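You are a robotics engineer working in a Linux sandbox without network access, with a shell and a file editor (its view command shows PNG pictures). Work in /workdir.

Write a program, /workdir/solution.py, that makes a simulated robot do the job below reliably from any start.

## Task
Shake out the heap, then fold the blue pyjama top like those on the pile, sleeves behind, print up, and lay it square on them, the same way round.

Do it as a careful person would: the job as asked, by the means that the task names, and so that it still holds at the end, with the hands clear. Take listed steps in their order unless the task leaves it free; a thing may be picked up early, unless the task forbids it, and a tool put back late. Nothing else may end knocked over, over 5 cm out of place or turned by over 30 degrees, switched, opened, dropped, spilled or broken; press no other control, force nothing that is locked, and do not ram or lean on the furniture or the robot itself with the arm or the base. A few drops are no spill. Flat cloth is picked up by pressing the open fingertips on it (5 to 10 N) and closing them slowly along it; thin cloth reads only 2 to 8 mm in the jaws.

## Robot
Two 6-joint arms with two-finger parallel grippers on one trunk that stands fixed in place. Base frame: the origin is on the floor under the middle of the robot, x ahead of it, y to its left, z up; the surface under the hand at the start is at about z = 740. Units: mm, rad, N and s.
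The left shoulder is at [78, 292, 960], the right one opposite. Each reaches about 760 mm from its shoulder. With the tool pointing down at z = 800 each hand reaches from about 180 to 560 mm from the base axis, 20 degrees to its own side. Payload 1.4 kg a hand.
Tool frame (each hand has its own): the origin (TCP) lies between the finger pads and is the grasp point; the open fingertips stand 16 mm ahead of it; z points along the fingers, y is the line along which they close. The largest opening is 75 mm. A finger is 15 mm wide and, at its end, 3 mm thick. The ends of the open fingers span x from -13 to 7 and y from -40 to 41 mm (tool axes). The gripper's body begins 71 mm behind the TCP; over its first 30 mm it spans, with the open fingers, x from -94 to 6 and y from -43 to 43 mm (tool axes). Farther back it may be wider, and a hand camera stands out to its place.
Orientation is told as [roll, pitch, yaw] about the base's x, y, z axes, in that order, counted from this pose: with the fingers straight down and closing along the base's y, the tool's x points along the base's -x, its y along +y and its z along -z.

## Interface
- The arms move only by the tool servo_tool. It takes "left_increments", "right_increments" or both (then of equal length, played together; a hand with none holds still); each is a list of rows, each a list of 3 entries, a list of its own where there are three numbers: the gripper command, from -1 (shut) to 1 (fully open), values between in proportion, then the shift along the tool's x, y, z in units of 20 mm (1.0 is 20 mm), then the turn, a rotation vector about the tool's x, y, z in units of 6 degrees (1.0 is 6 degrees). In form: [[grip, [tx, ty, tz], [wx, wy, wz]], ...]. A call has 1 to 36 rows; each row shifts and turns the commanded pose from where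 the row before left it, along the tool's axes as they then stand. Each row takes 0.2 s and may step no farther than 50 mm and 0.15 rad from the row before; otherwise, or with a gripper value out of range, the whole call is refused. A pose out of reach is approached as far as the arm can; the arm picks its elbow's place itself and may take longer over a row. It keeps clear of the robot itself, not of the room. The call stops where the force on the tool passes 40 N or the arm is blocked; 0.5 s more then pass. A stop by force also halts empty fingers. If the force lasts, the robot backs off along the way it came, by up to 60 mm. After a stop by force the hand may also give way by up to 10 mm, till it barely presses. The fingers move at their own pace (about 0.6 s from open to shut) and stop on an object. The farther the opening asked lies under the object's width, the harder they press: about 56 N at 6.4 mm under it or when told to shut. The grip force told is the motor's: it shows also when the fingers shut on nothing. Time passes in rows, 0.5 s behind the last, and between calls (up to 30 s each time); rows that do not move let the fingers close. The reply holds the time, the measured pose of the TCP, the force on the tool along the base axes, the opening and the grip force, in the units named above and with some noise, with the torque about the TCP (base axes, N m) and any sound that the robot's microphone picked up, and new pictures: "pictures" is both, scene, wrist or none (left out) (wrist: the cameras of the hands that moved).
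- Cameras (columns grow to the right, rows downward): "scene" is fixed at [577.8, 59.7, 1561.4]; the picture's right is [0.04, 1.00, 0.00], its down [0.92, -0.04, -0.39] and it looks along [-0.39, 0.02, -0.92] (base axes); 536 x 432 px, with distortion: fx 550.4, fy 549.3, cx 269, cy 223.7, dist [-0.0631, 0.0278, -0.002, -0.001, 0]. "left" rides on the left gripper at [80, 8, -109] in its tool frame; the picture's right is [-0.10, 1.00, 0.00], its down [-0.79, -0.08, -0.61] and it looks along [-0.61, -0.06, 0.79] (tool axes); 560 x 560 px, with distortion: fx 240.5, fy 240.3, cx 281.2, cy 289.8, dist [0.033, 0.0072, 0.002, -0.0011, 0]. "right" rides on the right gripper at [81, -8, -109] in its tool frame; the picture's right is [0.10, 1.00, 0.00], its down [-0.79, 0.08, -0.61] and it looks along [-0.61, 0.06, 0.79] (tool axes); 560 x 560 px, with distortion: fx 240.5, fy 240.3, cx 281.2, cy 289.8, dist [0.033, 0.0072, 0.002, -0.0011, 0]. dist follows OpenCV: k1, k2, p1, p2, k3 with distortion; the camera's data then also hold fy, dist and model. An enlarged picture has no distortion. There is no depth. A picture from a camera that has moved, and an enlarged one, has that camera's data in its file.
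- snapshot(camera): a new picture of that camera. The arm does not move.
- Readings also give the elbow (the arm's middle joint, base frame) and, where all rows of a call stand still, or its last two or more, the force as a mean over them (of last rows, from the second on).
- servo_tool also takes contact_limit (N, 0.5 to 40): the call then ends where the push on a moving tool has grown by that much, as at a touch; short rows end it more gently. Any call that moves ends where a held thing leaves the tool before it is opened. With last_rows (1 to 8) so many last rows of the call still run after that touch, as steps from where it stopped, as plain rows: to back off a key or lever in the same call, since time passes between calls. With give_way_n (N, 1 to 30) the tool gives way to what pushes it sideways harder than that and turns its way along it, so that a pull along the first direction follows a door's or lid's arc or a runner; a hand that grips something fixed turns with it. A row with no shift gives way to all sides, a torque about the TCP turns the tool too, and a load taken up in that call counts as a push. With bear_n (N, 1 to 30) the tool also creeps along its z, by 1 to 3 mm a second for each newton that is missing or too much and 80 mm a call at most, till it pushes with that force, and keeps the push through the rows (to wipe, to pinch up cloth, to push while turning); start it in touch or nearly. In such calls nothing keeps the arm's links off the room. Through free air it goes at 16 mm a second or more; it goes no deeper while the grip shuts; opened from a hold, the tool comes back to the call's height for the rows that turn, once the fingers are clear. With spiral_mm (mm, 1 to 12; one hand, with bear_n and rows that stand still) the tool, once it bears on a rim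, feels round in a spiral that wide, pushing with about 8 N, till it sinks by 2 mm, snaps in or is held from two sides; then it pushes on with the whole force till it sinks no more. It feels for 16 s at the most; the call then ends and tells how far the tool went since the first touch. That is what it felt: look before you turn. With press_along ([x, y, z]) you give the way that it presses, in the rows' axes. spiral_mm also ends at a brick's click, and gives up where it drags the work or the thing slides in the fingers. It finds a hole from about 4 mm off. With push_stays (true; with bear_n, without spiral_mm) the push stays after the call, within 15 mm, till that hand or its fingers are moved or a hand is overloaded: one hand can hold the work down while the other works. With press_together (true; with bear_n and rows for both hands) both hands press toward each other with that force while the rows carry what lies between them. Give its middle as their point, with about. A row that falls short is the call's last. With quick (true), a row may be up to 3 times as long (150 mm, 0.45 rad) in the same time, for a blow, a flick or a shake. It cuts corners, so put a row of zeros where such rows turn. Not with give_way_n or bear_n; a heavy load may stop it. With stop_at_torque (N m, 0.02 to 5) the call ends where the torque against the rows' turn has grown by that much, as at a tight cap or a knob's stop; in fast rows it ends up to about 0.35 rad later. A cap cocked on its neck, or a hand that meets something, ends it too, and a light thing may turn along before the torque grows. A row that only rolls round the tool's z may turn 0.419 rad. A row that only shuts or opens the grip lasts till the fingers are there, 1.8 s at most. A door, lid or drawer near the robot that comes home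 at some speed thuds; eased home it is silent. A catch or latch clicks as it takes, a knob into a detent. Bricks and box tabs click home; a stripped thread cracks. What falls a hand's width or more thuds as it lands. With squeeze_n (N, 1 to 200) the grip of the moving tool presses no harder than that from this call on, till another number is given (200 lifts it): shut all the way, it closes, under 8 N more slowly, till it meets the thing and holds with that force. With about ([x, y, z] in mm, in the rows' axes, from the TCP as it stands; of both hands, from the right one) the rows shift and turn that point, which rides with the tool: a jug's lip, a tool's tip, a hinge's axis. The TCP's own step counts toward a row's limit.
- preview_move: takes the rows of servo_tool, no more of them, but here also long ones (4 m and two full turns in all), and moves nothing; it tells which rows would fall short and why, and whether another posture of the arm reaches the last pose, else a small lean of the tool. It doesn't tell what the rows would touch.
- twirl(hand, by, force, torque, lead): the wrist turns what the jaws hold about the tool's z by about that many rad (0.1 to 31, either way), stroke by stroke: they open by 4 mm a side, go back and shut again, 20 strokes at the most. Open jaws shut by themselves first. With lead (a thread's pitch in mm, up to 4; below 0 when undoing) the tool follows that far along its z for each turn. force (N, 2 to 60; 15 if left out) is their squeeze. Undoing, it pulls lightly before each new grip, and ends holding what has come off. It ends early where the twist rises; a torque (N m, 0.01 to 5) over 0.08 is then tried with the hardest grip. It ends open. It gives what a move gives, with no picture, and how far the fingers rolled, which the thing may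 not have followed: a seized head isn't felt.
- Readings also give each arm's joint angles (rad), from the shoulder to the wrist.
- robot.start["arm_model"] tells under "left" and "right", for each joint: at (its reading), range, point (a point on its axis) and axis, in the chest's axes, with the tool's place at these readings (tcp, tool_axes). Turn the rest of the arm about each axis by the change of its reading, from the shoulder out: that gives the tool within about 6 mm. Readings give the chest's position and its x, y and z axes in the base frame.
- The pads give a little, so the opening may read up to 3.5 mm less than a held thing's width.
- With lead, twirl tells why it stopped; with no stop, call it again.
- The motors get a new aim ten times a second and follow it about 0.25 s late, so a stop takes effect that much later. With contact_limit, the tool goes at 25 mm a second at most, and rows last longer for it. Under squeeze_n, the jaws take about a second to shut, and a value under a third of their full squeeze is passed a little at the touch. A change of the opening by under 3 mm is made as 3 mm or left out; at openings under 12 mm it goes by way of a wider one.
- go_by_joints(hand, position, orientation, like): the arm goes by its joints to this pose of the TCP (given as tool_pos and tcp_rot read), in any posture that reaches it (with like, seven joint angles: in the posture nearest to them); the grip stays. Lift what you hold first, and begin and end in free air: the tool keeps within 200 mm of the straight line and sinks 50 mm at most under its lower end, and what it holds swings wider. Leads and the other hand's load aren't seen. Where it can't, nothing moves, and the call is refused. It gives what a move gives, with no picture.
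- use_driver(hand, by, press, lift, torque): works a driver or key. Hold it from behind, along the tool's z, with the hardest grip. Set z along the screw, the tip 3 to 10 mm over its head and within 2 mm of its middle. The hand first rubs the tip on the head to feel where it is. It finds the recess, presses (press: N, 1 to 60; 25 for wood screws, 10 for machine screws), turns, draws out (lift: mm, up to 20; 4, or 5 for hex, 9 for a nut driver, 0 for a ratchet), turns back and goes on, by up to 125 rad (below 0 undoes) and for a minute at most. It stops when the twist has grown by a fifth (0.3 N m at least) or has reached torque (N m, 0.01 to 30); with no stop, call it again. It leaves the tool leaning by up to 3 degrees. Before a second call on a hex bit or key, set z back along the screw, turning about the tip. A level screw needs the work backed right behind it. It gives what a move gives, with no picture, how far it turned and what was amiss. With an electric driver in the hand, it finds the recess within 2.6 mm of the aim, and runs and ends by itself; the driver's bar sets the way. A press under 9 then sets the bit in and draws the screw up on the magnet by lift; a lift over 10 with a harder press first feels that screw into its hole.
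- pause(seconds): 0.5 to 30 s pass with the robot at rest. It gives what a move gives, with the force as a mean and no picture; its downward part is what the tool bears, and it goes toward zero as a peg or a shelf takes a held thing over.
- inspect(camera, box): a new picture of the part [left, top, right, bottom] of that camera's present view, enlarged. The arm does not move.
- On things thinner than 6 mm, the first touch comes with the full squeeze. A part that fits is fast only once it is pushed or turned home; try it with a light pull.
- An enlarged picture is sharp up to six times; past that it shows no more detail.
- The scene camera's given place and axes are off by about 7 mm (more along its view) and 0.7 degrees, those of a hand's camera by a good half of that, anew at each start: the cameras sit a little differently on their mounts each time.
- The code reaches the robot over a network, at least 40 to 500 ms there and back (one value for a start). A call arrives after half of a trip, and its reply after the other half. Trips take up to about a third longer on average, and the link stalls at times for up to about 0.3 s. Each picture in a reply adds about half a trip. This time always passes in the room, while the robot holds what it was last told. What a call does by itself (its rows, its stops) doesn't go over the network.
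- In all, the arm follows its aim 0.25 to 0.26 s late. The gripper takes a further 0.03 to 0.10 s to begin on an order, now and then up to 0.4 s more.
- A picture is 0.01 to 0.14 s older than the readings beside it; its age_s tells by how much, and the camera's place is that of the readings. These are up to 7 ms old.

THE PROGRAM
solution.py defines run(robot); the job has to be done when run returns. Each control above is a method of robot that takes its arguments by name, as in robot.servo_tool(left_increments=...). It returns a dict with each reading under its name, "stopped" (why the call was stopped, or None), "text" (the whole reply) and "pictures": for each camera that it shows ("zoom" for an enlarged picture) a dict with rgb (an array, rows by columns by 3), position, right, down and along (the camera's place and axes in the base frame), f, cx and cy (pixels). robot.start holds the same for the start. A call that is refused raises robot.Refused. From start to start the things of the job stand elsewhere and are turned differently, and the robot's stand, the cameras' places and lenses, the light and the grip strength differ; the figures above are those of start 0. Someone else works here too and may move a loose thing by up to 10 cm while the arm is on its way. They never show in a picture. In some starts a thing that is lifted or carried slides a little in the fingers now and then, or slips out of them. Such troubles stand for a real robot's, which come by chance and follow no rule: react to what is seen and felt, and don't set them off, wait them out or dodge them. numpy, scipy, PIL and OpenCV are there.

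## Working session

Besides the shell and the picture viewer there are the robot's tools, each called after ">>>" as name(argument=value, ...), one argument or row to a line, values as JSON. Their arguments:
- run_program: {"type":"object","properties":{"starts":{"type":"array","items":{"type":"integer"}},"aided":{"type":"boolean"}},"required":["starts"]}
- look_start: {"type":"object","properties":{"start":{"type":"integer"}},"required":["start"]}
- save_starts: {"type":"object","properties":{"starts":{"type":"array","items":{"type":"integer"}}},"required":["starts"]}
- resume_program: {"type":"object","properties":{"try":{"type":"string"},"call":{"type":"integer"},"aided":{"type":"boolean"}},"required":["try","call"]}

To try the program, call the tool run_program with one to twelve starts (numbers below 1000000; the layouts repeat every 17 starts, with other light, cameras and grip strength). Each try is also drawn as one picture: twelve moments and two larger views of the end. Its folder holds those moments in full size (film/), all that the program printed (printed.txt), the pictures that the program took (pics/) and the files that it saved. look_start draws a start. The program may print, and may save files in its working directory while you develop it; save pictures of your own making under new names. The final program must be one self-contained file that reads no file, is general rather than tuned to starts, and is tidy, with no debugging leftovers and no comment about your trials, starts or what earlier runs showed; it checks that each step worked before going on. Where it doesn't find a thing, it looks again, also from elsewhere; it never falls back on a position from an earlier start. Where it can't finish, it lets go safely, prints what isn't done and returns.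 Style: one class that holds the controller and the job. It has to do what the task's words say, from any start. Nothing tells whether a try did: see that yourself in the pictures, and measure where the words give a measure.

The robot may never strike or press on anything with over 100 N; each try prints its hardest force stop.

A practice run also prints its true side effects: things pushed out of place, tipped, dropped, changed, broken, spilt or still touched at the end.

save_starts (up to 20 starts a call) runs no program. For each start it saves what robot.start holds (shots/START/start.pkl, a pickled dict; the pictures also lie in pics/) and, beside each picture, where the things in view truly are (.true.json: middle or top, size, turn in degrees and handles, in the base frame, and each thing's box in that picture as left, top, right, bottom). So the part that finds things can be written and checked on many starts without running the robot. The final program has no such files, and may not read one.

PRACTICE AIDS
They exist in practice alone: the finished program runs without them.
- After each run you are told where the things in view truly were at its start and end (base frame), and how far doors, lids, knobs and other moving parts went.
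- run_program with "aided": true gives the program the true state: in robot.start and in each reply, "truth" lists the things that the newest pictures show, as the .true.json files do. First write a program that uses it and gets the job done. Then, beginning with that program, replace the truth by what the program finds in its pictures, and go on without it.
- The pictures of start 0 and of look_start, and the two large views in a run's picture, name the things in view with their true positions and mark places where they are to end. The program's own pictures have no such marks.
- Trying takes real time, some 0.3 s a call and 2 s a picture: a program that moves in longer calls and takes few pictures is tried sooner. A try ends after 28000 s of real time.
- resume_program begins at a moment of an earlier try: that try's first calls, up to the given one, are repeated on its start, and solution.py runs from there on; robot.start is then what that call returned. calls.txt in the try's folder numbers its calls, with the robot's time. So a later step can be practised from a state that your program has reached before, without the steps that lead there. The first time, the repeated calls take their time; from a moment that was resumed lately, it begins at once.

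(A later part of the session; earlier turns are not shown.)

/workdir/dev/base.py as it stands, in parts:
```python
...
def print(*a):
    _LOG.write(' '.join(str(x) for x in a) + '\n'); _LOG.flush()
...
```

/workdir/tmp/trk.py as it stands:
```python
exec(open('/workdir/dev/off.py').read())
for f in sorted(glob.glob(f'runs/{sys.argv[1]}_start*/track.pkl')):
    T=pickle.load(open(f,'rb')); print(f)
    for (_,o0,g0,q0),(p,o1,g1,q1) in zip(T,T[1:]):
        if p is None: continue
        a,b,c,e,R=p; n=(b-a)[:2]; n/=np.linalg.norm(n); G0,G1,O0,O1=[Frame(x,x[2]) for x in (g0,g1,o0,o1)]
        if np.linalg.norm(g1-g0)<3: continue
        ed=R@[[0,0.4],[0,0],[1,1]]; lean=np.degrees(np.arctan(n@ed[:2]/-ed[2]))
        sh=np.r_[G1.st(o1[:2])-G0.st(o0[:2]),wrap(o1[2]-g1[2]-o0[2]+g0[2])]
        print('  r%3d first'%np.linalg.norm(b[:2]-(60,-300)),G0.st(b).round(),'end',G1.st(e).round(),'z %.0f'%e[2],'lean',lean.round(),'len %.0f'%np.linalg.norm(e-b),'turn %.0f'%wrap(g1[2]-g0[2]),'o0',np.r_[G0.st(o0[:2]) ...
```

```bash
cd /workdir; for s in 0 1 2 3 4 5 7 8 10 12 13 16; do echo == $s; grep -E "EXC|missed|stopped|out of reach|FLAT|HALF|left offset|RESULT|SCORE" runs/028_start$s/log.txt | cut -c1-230; grep "^score" runs/028_start$s/log.txt | tail -1 | cut -c1-200;  grep "^pile at" runs/028_start$s/log.txt | tail -1; done; cat dev/st.py
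```

```text
== 0
FLAT -175 s 22.0 381.0 sides [-150.1  155.8]
left offset [ 1.9 16.9]
HALF L 216 skew -7.9 packet [   5. -198.] [222. 198.]
RESULT [-120. -102.] [104. 100.] area 36928
SCORE corners [[87, -92], [79, 96], [-128, 66], [-114, -81]] neck [88. -0.] top 827.0 own [[71, -14], [71, -75], [-39, 10], [16, -41]]
score corners [[97, -82], [91, 83], [-120, 63], [-113, -87]] neck [88.  2.] top 825.0 own [[72, -12], [73, -74], [-39, 7], [17, -41]]
pile at [ 515.9 -508.3] -3 off [16.5  7.6] 1
== 1
FLAT -161 s 18.0 408.0 sides [-148.7  163.3]
left offset [-14.3  19.8]
HALF L 130 skew 18.5 packet [ -63. -126.] [171. 238.]
RESULT [-136. -100.] [102. 112.] area 36900
SCORE corners [[106, -69], [13, 119], [-144, 54], [-112, -95]] neck [  74. -101.] top 843.0 own [[-45, 31], [-92, 34], [-62, 18], [7, 105]]
score corners [[-92, -118], [109, -70], [15, 112], [-164, -20]] neck [ 82. -99.] top 839.0 own [[-48, 24], [-92, 27], [-64, 6], [6, 103]]
pile at [ -71.1 -829.3] -17 off [16.2  3.8] -2
== 2
2 {'HALF_LAY': [(335, 245, 50), (305, 205, 45), (180, 140, 35), (60, 55, 25), (10, 12, 20)]}
FLAT 178 s 10.0 397.0 sides [-148.5  151.5]
left offset [-3.8 -7.1]
HALF L 213 skew -2.7 packet [ -12. -211.] [220. 182.]
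RESULT [-124. -102.] [110.  86.] area 38424
SCORE corners [[95, -83], [96, 84], [-126, 68], [-96, -95]] neck [87.  5.] top 818.0 own [[76, -17], [61, -61], [-11, 11], [-15, -44]]
t 253.8 real 1038 ['stopped in row 2 (right hand): the force on the tool passed its limit at 40 N (the readings are from after the stop); the commanded pose is now the measured one'] | r [377 -13 770] e[-11  13  -9] F[0 0 0] g0.0
EXC Unfinished('the pile is 48 mm and 6 degrees from where it lay') [('run', 1345), ('work', 1293), ('return_pile', 1133)]
score corners [[94, -87], [93, 79], [-120, 67], [-100, -99]] neck [84.  1.] top 819.0 own [[72, -22], [57, -64], [-14, 5], [-17, -49]]
pile at [  31.2 -633.8] -66 off [ 41.4 -26. ] 6
== 3
3 {'HEM_INSET': (18, 20), 'HEM_CLOSING': 0, 'HEM_OPENING': 32, 'HALF_LAY': [(335, 245, 50), (305, 205, 45), (180, 140, 35), (60, 55, 25), (10, 12, 20)]}
FLAT 173 s 9.0 402.0 sides [-153.4  156.8]
left offset [-18.9  -2.4]
HALF L 210 skew -2.3 packet [   5. -240.] [212. 207.]
RESULT [-110. -100.] [110.  86.] area 37736
SCORE corners [[104, -100], [109, 82], [-112, 72], [-98, -101]] neck [93. -1.] top 822.0 own [[100, 6], [79, -56], [0, 9], [8, -53]]
score corners [[100, -102], [108, 79], [-114, 67], [-102, -102]] neck [90. -3.] top 824.0 own [[97, 3], [76, -62], [-3, 6], [5, -55]]
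pile at [ 381.7 -528.1] -28 off [ 16.6 -10.5] 3
== 4
FLAT 178 s 9.0 386.0 sides [-149.1  149.9]
left offset [-7.1 -1.8]
HALF L 206 skew -2.7 packet [   3. -214.] [209. 175.]
RESULT [-112. -110.] [108.  88.] area 38768
SCORE corners [[105, -101], [107, 73], [-117, 74], [-96, -92]] neck [93.  2.] top 831.0 own [[78, -23], [94, -100], [24, -74], [-4, -49]]
score corners [[119, -97], [112, 66], [-111, 59], [-85, -117]] neck [98. -5.] top 823.0 own [[85, -31], [99, -82], [32, -94], [2, -54]]
pile at [ 427.4 -593.1] -31 off [4.1 1.9] -5
== 5
5 {'HALF_LAY': [(335, 245, 50), (305, 205, 45), (180, 140, 35), (60, 55, 25), (10, 12, 20)]}
FLAT 178 s 8.0 402.0 sides [-154.7  155.2]
left offset [ -9.9 -14.9]
HALF L 208 skew -2.9 packet [  -3. -231.] [211. 214.]
RESULT [-116. -108.] [100.  82.] area 36228
SCORE corners [[89, -86], [91, 87], [-117, 61], [-107, -100]] neck [80.  9.] top 834.0 own [[74, -21], [70, -66], [-18, 10], [-17, -43]]
t 308.8 real 1327 ['stopped in row 2 (right hand): the force on the tool passed its limit at 40 N (the readings are from after the stop); the commanded pose is now the measured one'] | r [ 490 -489  767] e[  7  18 -11] F[-6  0  0]
score corners [[89, -92], [90, 80], [-109, 55], [-106, -114]] neck [80.  2.] top 831.0 own [[75, -28], [71, -70], [-18, 2], [-18, -50]]
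pile at [ 357.4 -707.3] -4 off [ 17.  -26.1] 5
== 7
7 {'HEM_INSET': (18, 20), 'HEM_CLOSING': 0, 'HEM_OPENING': 32, 'HALF_LAY': [(335, 245, 50), (305, 205, 45), (180, 140, 35), (60, 55, 25), (10, 12, 20)]}
FLAT 177 s 11.0 405.0 sides [-154.5  148.4]
left offset [-6.9 -3.5]
HALF L 212 skew -6.5 packet [  -4. -239.] [219. 172.]
RESULT [-116. -106.] [108.  86.] area 38228
SCORE corners [[96, -94], [104, 75], [-121, 54], [-110, -88]] neck [90.  8.] top 825.0 own [[76, -38], [77, -97], [4, 0], [-14, -35]]
score corners [[-129, -105], [88, -95], [80, 68], [-141, 40]] neck [69. -0.] top 820.0 own [[57, -46], [65, -112], [-17, -11], [-34, -43]]
pile at [  42.7 -549.6] -5 off [-16.3  18.6] 7
== 8
FLAT -180 s 11.0 398.0 sides [-154.6  154.1]
left offset [-5.2 -5.1]
HALF L 218 skew -1.9 packet [   9. -216.] [219. 199.]
RESULT [-112.  -96.] [104.  88.] area 35928
SCORE corners [[93, -96], [100, 76], [-119, 65], [-116, -78]] neck [87.  1.] top 831.0 own [[80, -18], [93, -69], [4, 29], [-12, -31]]
score corners [[-104, -90], [91, -96], [97, 76], [-119, 60]] neck [88.  1.] top 831.0 own [[79, -19], [94, -67], [2, 27], [-12, -33]]
pile at [ 478.4 -573. ] 17 off [7.1 2.7] -10
== 10
10 {'HALF_LAY': [(335, 245, 50), (305, 205, 45), (180, 140, 35), (60, 55, 25), (10, 12, 20)]}
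FLAT 180 s 19.0 394.0 sides [-126.8  164.6]
left offset [-3.7  3.9]
HALF L 215 skew -3.1 packet [ -10. -170.] [218. 240.]
RESULT [-126. -104.] [108.  92.] area 40668
SCORE corners [[105, -92], [96, 91], [-113, 75], [-114, -94]] neck [ 91. -15.] top 822.0 own [[85, 35], [89, -77], [-17, -1], [10, -27]]
score corners [[-101, -108], [116, -85], [86, 90], [-109, 70]] neck [ 91. -19.] top 823.0 own [[84, 32], [91, -82], [-18, -8], [9, -33]]
pile at [ 545.5 -672.6] 14 off [ -8.  -19.5] -5
== 12
missed ['right']
FLAT 178 s 9.0 446.0 sides [-155.5  159.6]
left offset [ -8.4 -12.5]
HALF L 210 skew 2.1 packet [ -17. -178.] [213. 194.]
RESULT [-116. -104.] [110.  84.] area 37784
SCORE corners [[110, -91], [105, 71], [-120, 75], [-108, -93]] neck [81. 16.] top 825.0 own [[85, 11], [71, -75], [19, -21], [-29, -42]]
score corners [[115, -94], [105, 66], [-123, 59], [-102, -107]] neck [82. 11.] top 820.0 own [[86, 7], [73, -79], [20, -26], [-28, -48]]
pile at [ 484.5 -571.4] -24 off [-2.1 -5.7] -8
== 13
13 {'HEM_INSET': (18, 20), 'HEM_CLOSING': 0, 'HEM_OPENING': 32, 'HALF_LAY': [(335, 245, 50), (305, 205, 45), (180, 140, 35), (60, 55, 25), (10, 12, 20)]}
FLAT 179 s 20.0 396.0 sides [-149.6  147.3]
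left offset [-0.8 10.7]
HALF L 215 skew -4.6 packet [   1. -225.] [218. 191.]
RESULT [-124.  -98.] [98. 84.] area 36056
SCORE corners [[89, -99], [96, 68], [-115, 66], [-111, -90]] neck [83.  6.] top 825.0 own [[79, -31], [80, -88], [-37, 13], [-13, -46]]
score corners [[-97, -107], [97, -100], [93, 66], [-119, 54]] neck [84.  4.] top 824.0 own [[81, -32], [86, -92], [-39, 5], [-10, -53]]
pile at [ 516.7 -611.6] 31 off [11.2 -6.1] 7
== 16
FLAT -180 s 10.0 402.0 sides [-148.9  157.1]
left offset [-20.6  10.2]
HALF L 212 skew -2.5 packet [  -4. -159.] [216. 182.]
RESULT [-106. -114.] [112.  92.] area 40232
SCORE corners [[106, -90], [106, 68], [-107, 80], [-96, -99]] neck [90. -9.] top 823.0 own [[93, -15], [56, -66], [-23, -23], [4, -49]]
EXC Unfinished('the pile is 41 mm and 8 degrees from where it lay') [('run', 1345), ('work', 1293), ('return_pile', 1133)]
score corners [[-100, -118], [105, -104], [104, 51], [-111, 62]] neck [ 87. -26.] top 822.0 own [[90, -30], [57, -87], [-27, -47], [2, -64]]
pile at [ -28.8 -630.9] -28 off [  3.7 -41.3] 9
exec(open('/workdir/dev/off.py').read())
# usage: st.py run 'starts|*' 'name[:i],...' [res] [cols]   (i = index among the dumps of that name)
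run=sys.argv[1]; starts=sys.argv[2].split(',') if sys.argv[2]!='*' else sorted([d.split('start')[1] for d in glob.glob(f'runs/{run}_start*')],key=lambda k:int(k.split('_')[0])); names=sys.argv[3].split(','); res=float(sys.argv[4]) if len(sys.argv)>4 else 2
ims=[]
for k in starts:
    for n in names:
        n,_,i=n.partition(':'); fs=sorted(glob.glob(f'runs/{run}_start{k}/[0-9]*_{n}.pkl'))
        if i: fs=fs[int(i):][:1]
        if not fs: ims.append(np.zeros((10,10,3),np.uint8)); continue
        for f in fs:
            s,d=revive(f); F=Frame(*d['frame']); sr,tr,z,k_=((-70,300),(-185,185),785 if n=='pile' else 800,.711) if n in('end','pile','push') else ((200,720),(-260,260),744,1) if n=='flap' else ((-146,374),(-260,260),750,1) if n=='hem' else ((-50,470),(-260,260),744,1)
            g=Frame(F.origin,F.heading,sr,tr,res*k_); P=g.points(z); acc=0; W=0
            for v in d['views']:
                u,w=s.project(v,P); ok=cv2.remap(s.colours(v)['clear'].astype(np.uint8),u,w,cv2.INTER_NEAREST)*1e9/np.linalg.norm(P-v['position'],axis=-1)**3; ok=(ok/10)**16+1e-60*(u>0)
                acc=acc+cv2.remap(v['rgb'],u,w,cv2.INTER_CUBIC)*ok[...,None]; W=W+ok
            im=((acc/np.maximum(W,1e-90)[...,None]).clip(0,2)**0.8*235).clip(0,255).astype(np.uint8)
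            c=lambda a,b:(int((b-tr[0])/g.cell),int((a-sr[0])/g.cell))
            if n in('end','pile','push'): cv2.rectangle(im,c(0,-95),c(229,95),(255,60,60),1)
            ims.append(label(im[::-1,::-1],f'{k} {os.path.basename(f)[:-4]}'))
save('tmp/a.png',grid(ims,int(sys.argv[5]) if len(sys.argv)>5 else 6))
```

```bash
cd /workdir; python3 dev/st.py 028 '0,1,2,3,4,5' 'flap,flat,hem,end,push:-1' 1.6 5
```

```text
(no output)
```

View /workdir/tmp/a.png

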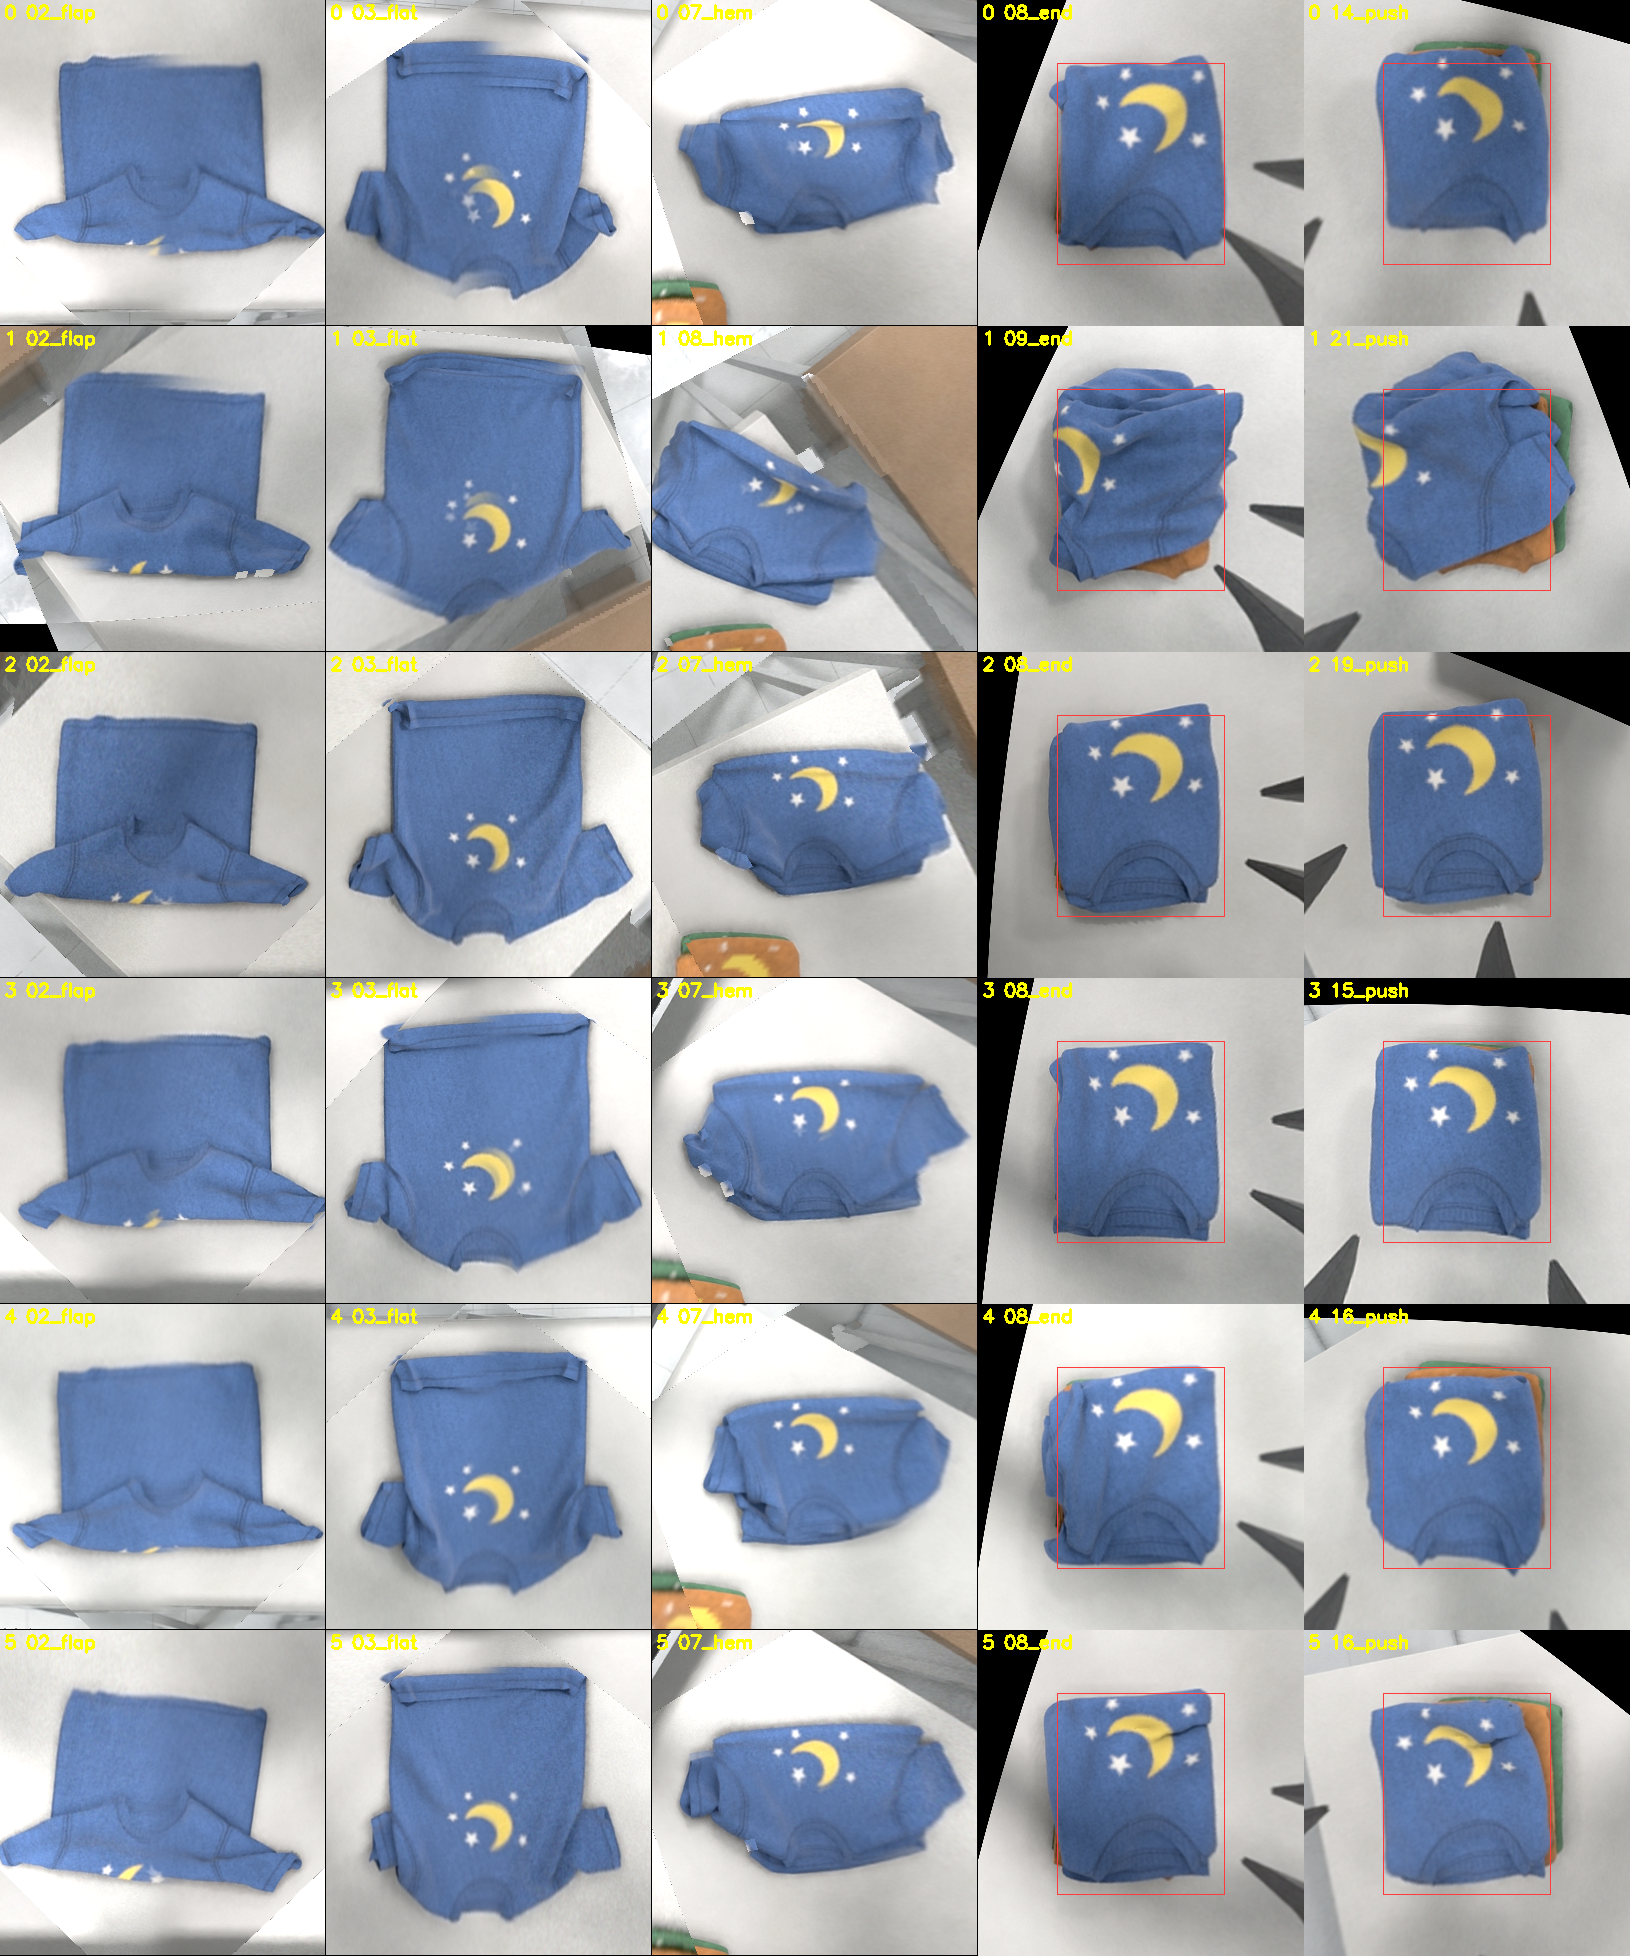

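```bash
cd /workdir; python3 dev/st.py 028 '7,8,10,12,13,16' 'flap,flat,hem,end,push:-1' 1.6 5; python3 tmp/trk.py 028 | cut -c1-150 > tmp/trk.txt; grep -h heights runs/028_start{0,2,5,7}/log.txt | cut -c1-80 | head -50
```

```text
heights [-1, 1, 0, -2, 3, 3, -1, -1]
heights [1, 0, 1, 6, 9, 11, 11]
heights [2, 1, 1, -5, -3, 2, 2]
heights [1, 2, 0, 3, -4, -2, -3, -1, 2]
heights [3, 2, 0, -4, -4]
heights [-1, -2, -2, 0, 1, 1, 1]
heights [0, 0, 0, 0, -7, -2, -1]
heights [-2, 2, 1, -4, -4, -4, -4]
heights [0, 1, 1, -1, -1, -2]
heights [-1, 2, 1, -1, -5, -3, 2, 4, 3, 2]
heights [-2, -3, -1, -1, 0, -1, 1, 3, 2]
heights [-3, 0, -5, -1, 1, 1, 1]
heights [-8, 1, -4, 1, 2, 1, 1, 0, 0, 0]
heights [-4, -4, -2, 1, 1, 2, 1, 1, 1, 1]
heights [-7, 0, 0, 0, -1, 0]
heights [1, 0, -1, -6, -2, 2, 5, 6, 6, 6]
heights [-2, 1, 1, 1, -1, -2, 1, 0, 0, 0]
heights [-2, -2, 0, 3, 4, 2, 1, 1, 0, 1]
heights [0, 4, 5, 6, 7, 7, 8, 9, 9]
heights [1, 1, 1, -1, -7, -7, -7, -7, -7, -7]
heights [0, -1, -6, 2, 5, 7, 9, 9]
heights [-2, -1, -2, -2, 1, 0]
heights [1, 2, 1, -6, 1, 1]
heights [1, 3, 3, -5, -3, 2, 2]
heights [0, -5, 2, 4, 2, 2, 2, 2]
heights [0, 3, 2, -2, -2, -2]
heights [0, -2, 0, 1, 0, 1]
heights [0, 3, 1, -7, 0, 0]
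heights [0, -1, -1, 1, 0, 0]
heights [1, 2, -2, -2, 0, 0]
heights [-1, -1, 0, 0, 0, 0]
heights [1, 2, 2, -2, -4, -1, 0]
heights [0, 1, -5, 2, 1, 1, 1, 1, 0, 0]
heights [-1, -1, 2, 1, 1, 1, 0, 0, 0]
heights [0, 2, -3, 0, 0, 1, 1, 0]
heights [0, -1, 0, 0, 1, 0, 1, 0, 0, 0]
heights [-1, -1, 0, 1, 2, 0]
```

View /workdir/tmp/a.png

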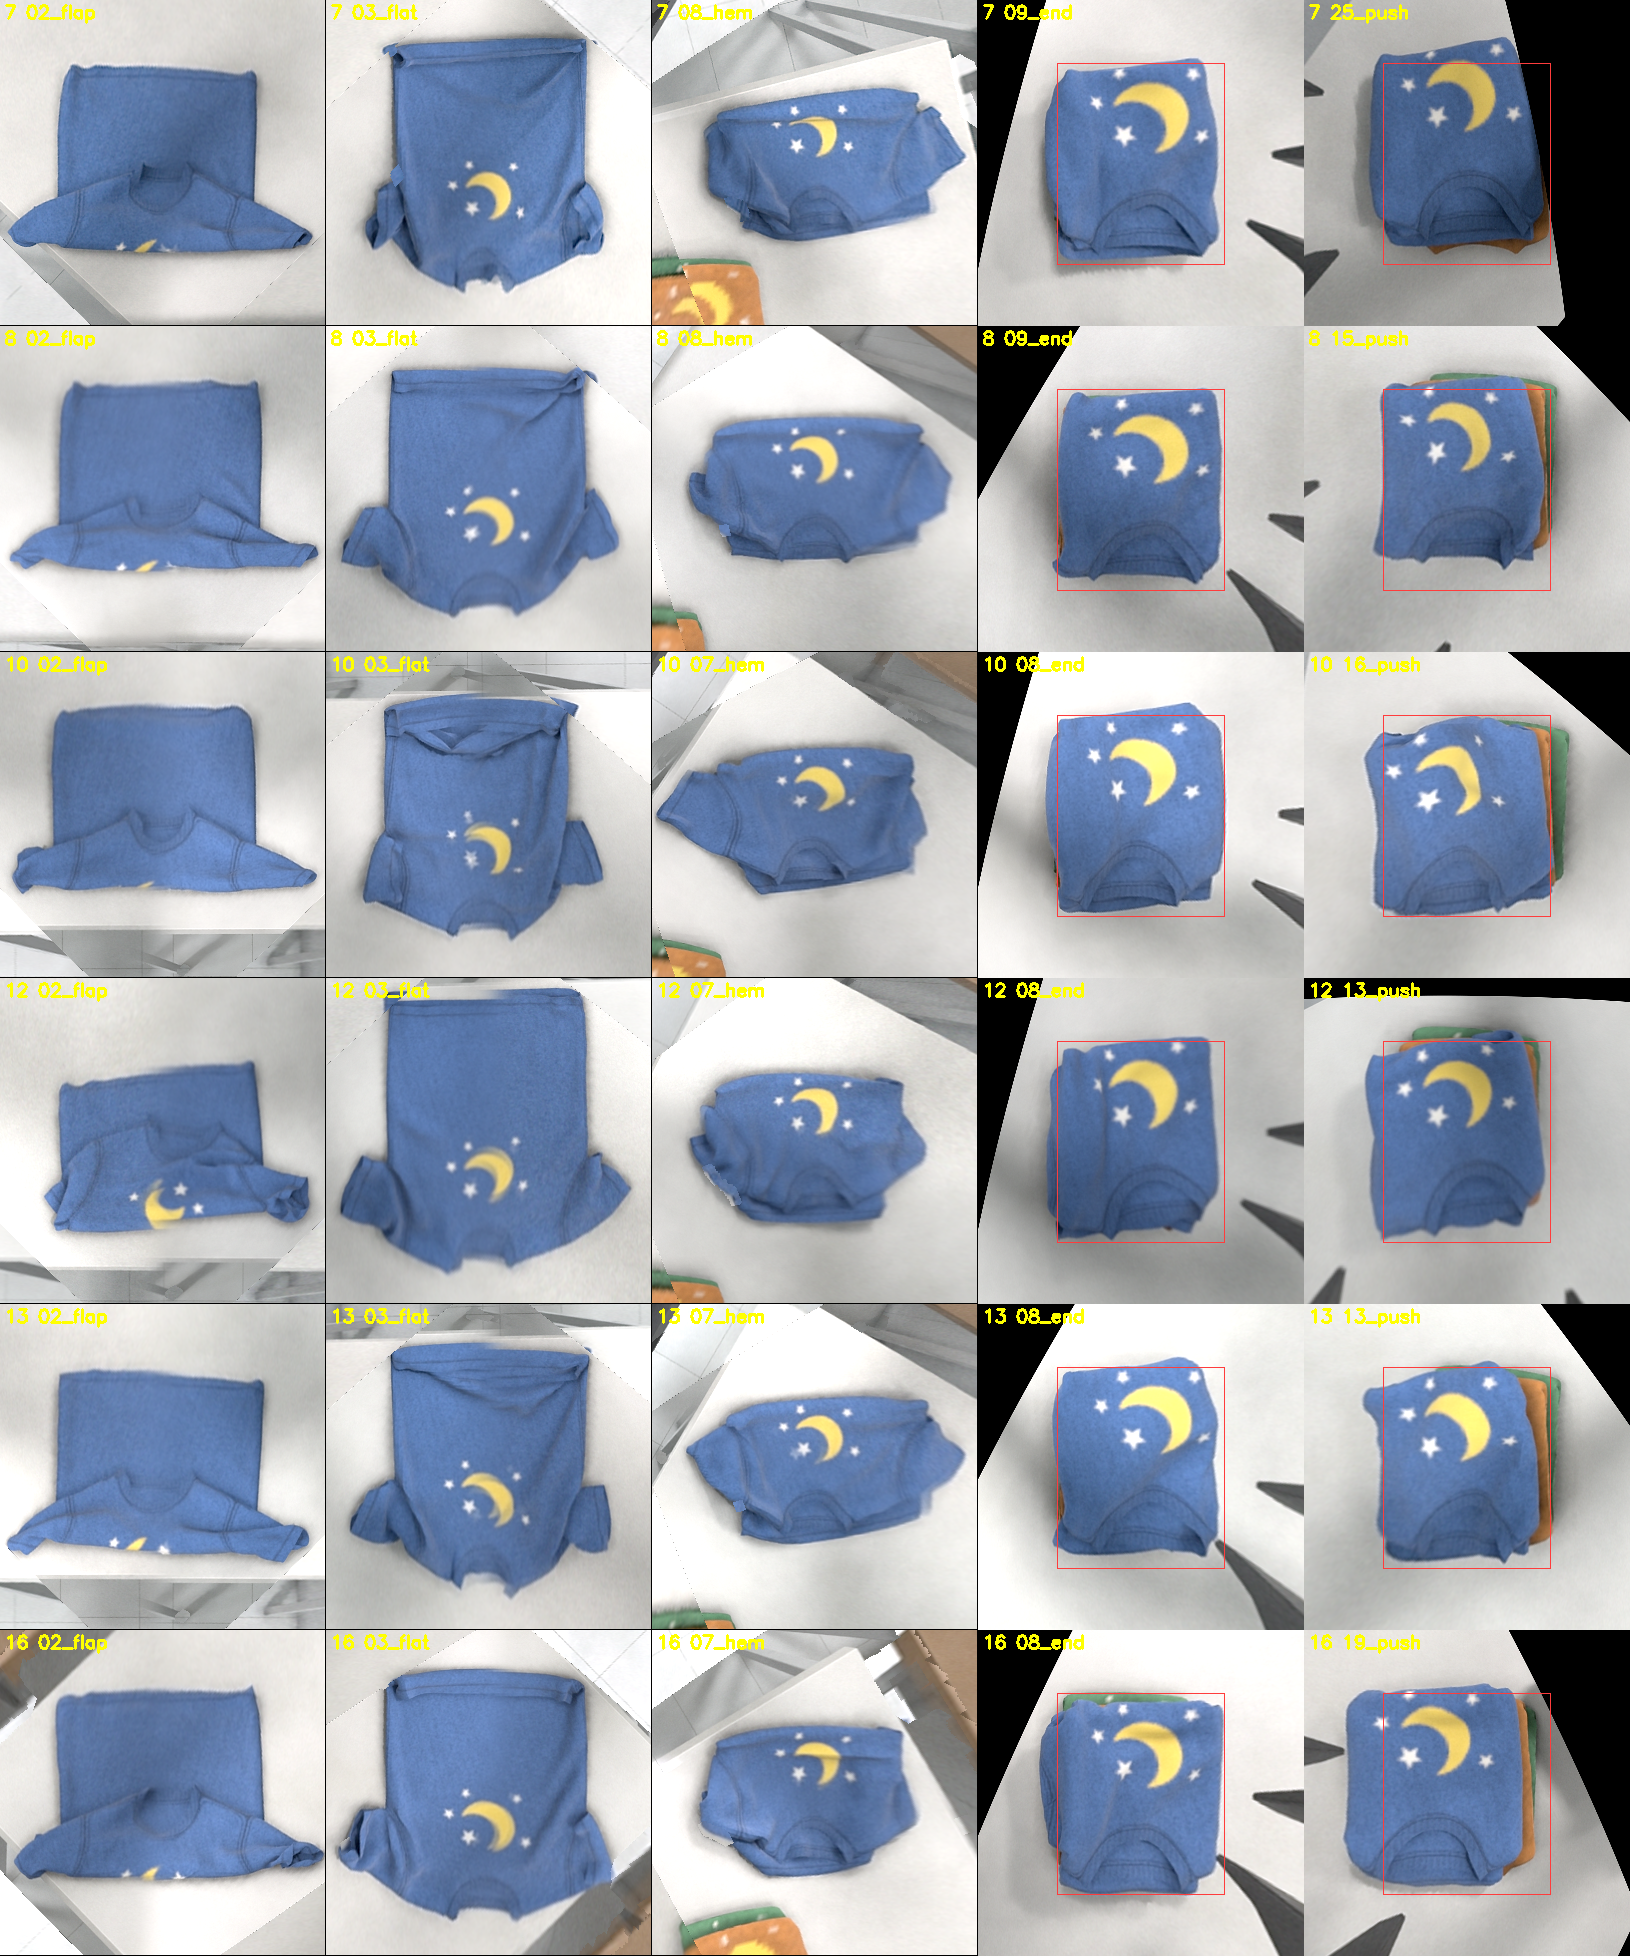

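```bash
cd /workdir; ls runs/028_start3/film; python3 -c "
from PIL import Image; import glob
for f in sorted(glob.glob('runs/028_start3/film/*'))[-3:]: print(f, Image.open(f).size)"; cat tmp/trk.txt | head -120
```

```text
00_0s.png
01_30s.png
02_54s.png
03_79s.png
04_102s.png
05_124s.png
06_140s.png
07_170s.png
08_210s.png
09_248s.png
10_291s.png
11_328s.png
runs/028_start3/film/09_248s.png (640, 400)
runs/028_start3/film/10_291s.png (640, 400)
runs/028_start3/film/11_328s.png (640, 400)
runs/028_start0/track.pkl
  r394 first [-132.    1.] end [-121.  -21.] z 749 lean [27. 15.] len 125 turn 6 o0 [5. 2. 2.] shear [ 0. -2.  0.] 
  r473 first [ 74. -94.] end [ 73. -94.] z 762 lean [28. 16.] len 94 turn 28 o0 [ 5. -0.  2.] shear [-1. -2.  2.] 
  r485 first [-70.  82.] end [-76.  88.] z 751 lean [20. 28.] len 92 turn 28 o0 [ 4. -2.  4.] shear [-7.  0.  0.] ***
  r505 first [ 3. 99.] end [-2. 98.] z 751 lean [21. 18.] len 160 turn -12 o0 [-2. -2.  4.] shear [ 2. 10.  0.] ***
  r548 first [ 39. 110.] end [36. 99.] z 747 lean [23. 17.] len 18 turn -1 o0 [-0.  8.  4.] shear [-1. -2. -1.] 
runs/028_start1/track.pkl
  r403 first [-134.   47.] end [-111.   35.] z 748 lean [21. 19.] len 39 turn -1 o0 [ 6. -5.  3.] shear [ 1. -0.  0.] 
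  r441 first [ 98. -11.] end [122. -12.] z 750 lean [17. 32.] len 40 turn 0 o0 [ 7. -6.  3.] shear [-6.  1.  1.] ***
  r373 first [-141.   15.] end [-115.   -7.] z 749 lean [21. 20.] len 159 turn 8 o0 [ 1. -4.  4.] shear [ 4. -3.  1.] 
  r273 first [-136.  -75.] end [-120.  -69.] z 752 lean [28.  6.] len 60 turn 13 o0 [ 5. -7.  5.] shear [-4.  9.  1.] ***
  r445 first [-47.  88.] end [-39.  91.] z 749 lean [15. 33.] len 160 turn 11 o0 [1. 2. 6.] shear [ 0. -4. -1.] 
  r474 first [28. 97.] end [19. 92.] z 749 lean [20. 26.] len 160 turn -16 o0 [ 1. -3.  5.] shear [1. 1. 0.] 
  r440 first [18. 94.] end [15. 88.] z 751 lean [20. 25.] len 160 turn -4 o0 [ 3. -1.  5.] shear [ 1. -2.  1.] 
  r376 first [-25.  84.] end [-27.  88.] z 752 lean [31. 13.] len 125 turn 15 o0 [ 4. -4.  6.] shear [-3. -5. -1.] 
  r379 first [-94.  57.] end [-108.   84.] z 749 lean [29.  7.] len 22 turn 13 o0 [ 1. -8.  5.] shear [-1. -9.  1.] ***
  r435 first [-83.  43.] end [-99.  78.] z 750 lean [28.  6.] len 26 turn 1 o0 [ -0. -18.   6.] shear [ 0. -2.  1.] 
runs/028_start10/track.pkl
  r406 first [-128.   20.] end [-114.    2.] z 749 lean [25. 16.] len 159 turn 8 o0 [4. 1. 3.] shear [ 1. -1.  0.] 
  r342 first [-115.  -62.] end [-96. -66.] z 756 lean [30.  9.] len 60 turn 12 o0 [ 4. -0.  3.] shear [ 2. -2.  1.] 
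  r529 first [ 90. -87.] end [108. -76.] z 748 lean [28. 12.] len 89 turn 19 o0 [ 6. -2.  4.] shear [-3.  0.  3.] 
  r488 first [-44.  92.] end [-43.  90.] z 748 lean [20. 24.] len 160 turn 43 o0 [ 3. -2.  7.] shear [-6.  0.  0.] ***
  r514 first [44. 95.] end [43. 98.] z 762 lean [31. 11.] len 160 turn -30 o0 [-2. -1.  7.] shear [-3. -6. -3.] ***
  r460 first [-82.  76.] end [-86.  84.] z 757 lean [30. 14.] len 58 turn 19 o0 [-5. -8.  4.] shear [-3. -8.  0.] ***
  r600 first [-109. -106.] end [-91. -98.] z 752 lean [33. 15.] len 27 turn 1 o0 [ -8. -15.   4.] shear [3. 1. 1.] 
runs/028_start12/track.pkl
  r392 first [-123.   -4.] end [-110.  -19.] z 750 lean [25. 16.] len 125 turn 11 o0 [4. 1. 2.] shear [ 2. -2.  1.] 
  r327 first [-110.  -83.] end [-93. -89.] z 758 lean [29.  7.] len 90 turn 19 o0 [ 6. -2.  3.] shear [ 2. -3.  2.] 
  r475 first [-79.  68.] end [-87.  89.] z 750 lean [19. 29.] len 92 turn 32 o0 [ 8. -5.  5.] shear [-4.  5. -1.] ***
  r541 first [37. 86.] end [35. 90.] z 748 lean [26. 17.] len 160 turn -29 o0 [4. 0. 4.] shear [ 4. -5.  1.] 
runs/028_start13/track.pkl
  r300 first [-117.  -67.] end [-88. -76.] z 757 lean [30.  9.] len 89 turn 17 o0 [ 5. -1.  3.] shear [ 4. -1.  1.] 
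  r453 first [-78.  83.] end [-68.  86.] z 753 lean [18. 32.] len 124 turn 40 o0 [10. -3.  4.] shear [-8. -1.  1.] ***
  r490 first [35. 90.] end [ 20. 101.] z 750 lean [23. 17.] len 161 turn -13 o0 [ 2. -4.  5.] shear [ 2. 12.  0.] ***
  r386 first [-78.  96.] end [-74.  76.] z 761 lean [31. 12.] len 126 turn 30 o0 [4. 8. 5.] shear [ 1. -9.  0.] ***
runs/028_start16/track.pkl
  r292 first [-95. -70.] end [-107.  -85.] z 752 lean [20. 25.] len 92 turn 25 o0 [15.  6.  2.] shear [-4. -8.  0.] ***
  r451 first [-68.  77.] end [-65.  88.] z 749 lean [17. 32.] len 89 turn 28 o0 [11. -3.  2.] shear [ 4.  9. -1.] ***
  r493 first [51. 86.] end [42. 82.] z 743 lean [19. 23.] len 122 turn -29 o0 [15.  6.  1.] shear [-5. -7.  1.] ***
  r482 first [30. 79.] end [12. 81.] z 750 lean [19. 29.] len 162 turn 9 o0 [10. -1.  2.] shear [1. 3. 0.] 
  r465 first [  36. -111.] end [  27. -114.] z 750 lean [18. 31.] len 160 turn -8 o0 [11.  2.  2.] shear [-1. -3. -1.] 
  r418 first [47. 80.] end [29. 94.] z 750 lean [17. 32.] len 162 turn -12 o0 [10. -1.  1.] shear [2. 9. 0.] ***
  r316 first [21. 86.] end [ 1. 76.] z 748 lean [20. 27.] len 160 turn 16 o0 [12.  8.  1.] shear [-3. -8.  1.] ***
  r333 first [72. 80.] end [67. 84.] z 752 lean [31. 11.] len 59 turn -12 o0 [9. 0. 2.] shear [-2. -1. -3.] 
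  r358 first [77. 74.] end [71. 87.] z 749 lean [23. 17.] len 40 turn -10 o0 [ 8. -1. -1.] shear [-0.  6.  1.] ***
  r422 first [118.  45.] end [99. 49.] z 748 lean [12. 32.] len 95 turn 19 o0 [8. 6. 0.] shear [-15. -15.   5.] ***
runs/028_start2/track.pkl
  r387 first [120. -60.] end [103. -78.] z 750 lean [18. 31.] len 91 turn -16 o0 [ 6. -7.  3.] shear [-9.  5. -5.] ***
  r460 first [98. 61.] end [108.  72.] z 747 lean [20. 24.] len 91 turn 6 o0 [-3. -2. -2.] shear [ 1. -1.  0.] 
  r434 first [-132.  -29.] end [-126.  -29.] z 746 lean [17. 32.] len 17 turn -1 o0 [-2. -3. -2.] shear [ 0. -0.  0.] 
  r441 first [-131.  -17.] end [-120.  -12.] z 748 lean [17. 32.] len 59 turn -4 o0 [-2. -3. -2.] shear [1. 1. 0.] 
  r460 first [-132.   20.] end [-119.    3.] z 752 lean [18. 31.] len 159 turn 11 o0 [-1. -2. -2.] shear [ 1. -2.  0.] 
  r379 first [-133.   28.] end [-116.   13.] z 751 lean [20. 24.] len 158 turn 2 o0 [ 0. -4. -2.] shear [ 0. -2.  1.] 
  r424 first [-75.  79.] end [-68.  95.] z 751 lean [11. 32.] len 90 turn 22 o0 [ 0. -6. -1.] shear [-4.  9.  0.] ***
  r416 first [ 5. 91.] end [-1. 93.] z 750 lean [16. 33.] len 159 turn -10 o0 [-4.  3. -1.] shear [ 0. -3. -1.] 
  r376 first [22. 86.] end [ 4. 93.] z 750 lean [19. 30.] len 160 turn 5 o0 [-4. -0. -2.] shear [-1.  4.  0.] 
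  r364 first [54. 92.] end [50. 84.] z 749 lean [23. 17.] len 40 turn -9 o0 [-5.  4. -2.] shear [ 2. -6.  0.] ***
runs/028_start3/track.pkl
  r471 first [118.  32.] end [118.  13.] z 750 lean [19. 30.] len 125 turn -10 o0 [ 2. -2.  3.] shear [-6. -7.  0.] ***
  r457 first [-124.   34.] end [-118.   -2.] z 751 lean [18. 32.] len 160 turn -5 o0 [-4. -9.  3.] shear [-1.  1.  0.] 
  r325 first [-120.  -41.] end [-101.  -48.] z 750 lean [20. 24.] len 160 turn 35 o0 [-5. -9.  3.] shear [7. 6. 0.] ***
  r444 first [-29.  82.] end [-30.  94.] z 750 lean [15. 33.] len 162 turn 38 o0 [ 2. -3.  3.] shear [-5.  6.  0.] ***
  r415 first [ -59. -112.] end [ -65. -101.] z 751 lean [17. 32.] len 60 turn -12 o0 [-4.  3.  3.] shear [ 4. -6. -3.] ***
  r473 first [72. 82.] end [65. 89.] z 746 lean [21. 23.] len 30 turn -6 o0 [-0. -2.  0.] shear [ 2. -0.  1.] 
runs/028_start4/track.pkl
  r457 first [120.   9.] end [114.   5.] z 751 lean [18. 31.] len 125 turn -23 o0 [ 3. -1.  2.] shear [-8. -3.  0.] ***
  r465 first [-123.   13.] end [-109.   -4.] z 751 lean [19. 30.] len 162 turn 22 o0 [-5. -4.  2.] shear [1. 1. 1.] 
  r367 first [-120.    6.] end [-104.  -15.] z 749 lean [27. 16.] len 160 turn 13 o0 [-4. -3.  3.] shear [ 6. -1.  0.] ***
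  r464 first [  87. -104.] end [ 97. -86.] z 757 lean [24. 17.] len 60 turn 11 o0 [ 1. -3.  3.] shear [1. 3. 4.] 
  r464 first [-49.  76.] end [-38.  93.] z 754 lean [18. 31.] len 124 turn 29 o0 [ 2. -1.  7.] shear [-5.  6.  0.] ***
  r554 first [76. 90.] end [ 66. 101.] z 754 lean [21. 22.] len 124 turn -27 o0 [-3.  6.  7.] shear [ 2. -8. -2.] ***
  r516 first [  44. -107.] end [  47. -110.] z 749 lean [ 6. 28.] len 19 turn 4 o0 [-0. -3.  5.] shear [-0.  1.  2.] 
runs/028_start5/track.pkl
  r462 first [104.  10.] end [104.  -2.] z 756 lean [18. 32.] len 153 turn -26 o0 [ 3. -0.  2.] shear [-10.  -3.   0.] ***
  r461 first [-144.   -4.] end [-122.  -12.] z 749 lean [18. 32.] len 161 turn 22 o0 [-7. -3.  2.] shear [ 2. -0.  0.] 
  r375 first [-138.    8.] end [-114.   -3.] z 750 lean [23. 17.] len 161 turn 11 o0 [-5. -4.  2.] shear [5. 1. 1.] ***
  r440 first [-97.  80.] end [-96.  85.] z 759 lean [16. 33.] len 156 turn 36 o0 [ 1. -3.  3.] shear [-1. -4.  0.] 
  r483 first [24. 94.] end [ 17. 108.] z 742 lean [21. 20.] len 41 turn -2 o0 [-0. -7.  3.] shear [1. 0. 0.] 
  r477 first [22. 92.] end [16. 91.] z 761 lean [31. 11.] len 117 turn -10 o0 [ 1. -6.  3.] shear [ 1. -5. -1.] 
  r381 first [-80.  79.] end [-84.  98.] z 750 lean [27. 16.] len 60 turn 21 o0 [  2. -11.   2.] shear [-6.  7.  1.] ***
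runs/028_start7/track.pkl
  r436 first [116. -25.] end [116. -32.] z 751 lean [16. 33.] len 40 turn -7 o0 [2. 2. 2.] shear [-4. -5. -2.] 
  r478 first [100.  49.] end [112.  41.] z 751 lean [19. 29.] len 90 turn 2 o0 [-1. -3.  0.] shear [-0.  2.  1.] 
  r414 first [-129.    4.] end [-120.   -8.] z 751 lean [18. 32.] len 125 turn 16 o0 [-1. -0.  1.] shear [-1. -1. -1.] 
  r445 first [106. -11.] end [115.  -3.] z 748 lean [16. 33.] len 40 turn -4 o0 [-3. -2.  0.] shear [-0.  3.  1.] 
  r413 first [-134.   46.] end [-121.   42.] z 749 lean [20. 25.] len 59 turn 0 o0 [-3.  1.  1.] shear [0. 0. 0.] 
  r437 first [104.   4.] end [115.   7.] z 750 lean [16. 32.] len 40 turn 1 o0 [-3.  1.  1.] shear [0. 0. 0.] 
  r406 first [-136.   45.] end [-122.   40.] z 749 lean [20. 27.] len 59 turn -1 o0 [-3.  1.  1.] shear [1. 1. 1.] 
  r429 first [103.   5.] end [116.   5.] z 750 lean [15. 33.] len 39 turn 2 o0 [-2.  2.  2.] shear [ 0. -3. -1.] 
  r398 first [-135.   43.] end [-122.   42.] z 749 lean [20. 28.] len 58 turn 0 o0 [-2. -1.  1.] shear [-0.  1.  0.] 
  r444 first [104.  27.] end [114.  20.] z 750 lean [15. 33.] len 89 turn 13 o0 [-2.  1.  1.] shear [-3. -9.  0.] ***
  r392 first [-100.   72.] end [-66.  93.] z 750 lean [11. 32.] len 162 turn 51 o0 [-5. -9.  1.] shear [7. 4. 0.] ***
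  r342 first [31. 81.] end [18. 96.] z 749 lean [20. 27.] len 161 turn -3 o0 [ 2. -5.  1.] shear [-0.  2.  0.] 
  r407 first [106.  33.] end [126.  22.] z 750 lean [11. 32.] len 125 turn 0 o0 [ 2. -2.  1.] shear [-0. -1.  0.] 
  r308 first [101.  21.] end [126.  12.] z 750 lean [13. 33.] len 160 turn -10 o0 [ 1. -3.  1.] shear [2. 2. 0.] 
  r338 first [112. -64.] end [106. -83.] z 750 lean [19. 30.] len 60 turn -11 o0 [ 3. -1.  1.] shear [-2.  1. -1.] 
runs/028_start8/track.pkl
  r303 first [-127.  -74.] end [-107.  -81.] z 756 lean [30.  8.] len 90 turn 17 o0 [ 7. -1.  2.] shear [ 1. -4.  2.] 
  r481 first [  74. -111.] end [ 54. -97.] z 759 lean [21. 18.] len 126 turn 34 o0 [ 8. -6.  4.] shear [-6.  3. -1.] ***
  r516 first [11. 90.] end [-11. 101.] z 750 lean [ 7. 28.] len 160 turn -11 o0 [ 2. -3.  3.] shear [-0.  8.  1.] ***
  r451 first [-12.  92.] end [-31.  90.] z 748 lean [21. 22.] len 159 turn 30 o0 [2. 5. 4.] shear [-1. -8. -1.] ***
  r430 first [11. 90.] end [ 7. 85.] z 757 lean [31. 12.] len 59 turn -5 o0 [ 1. -3.  3.] shear [-3. -5.  1.] ***
```

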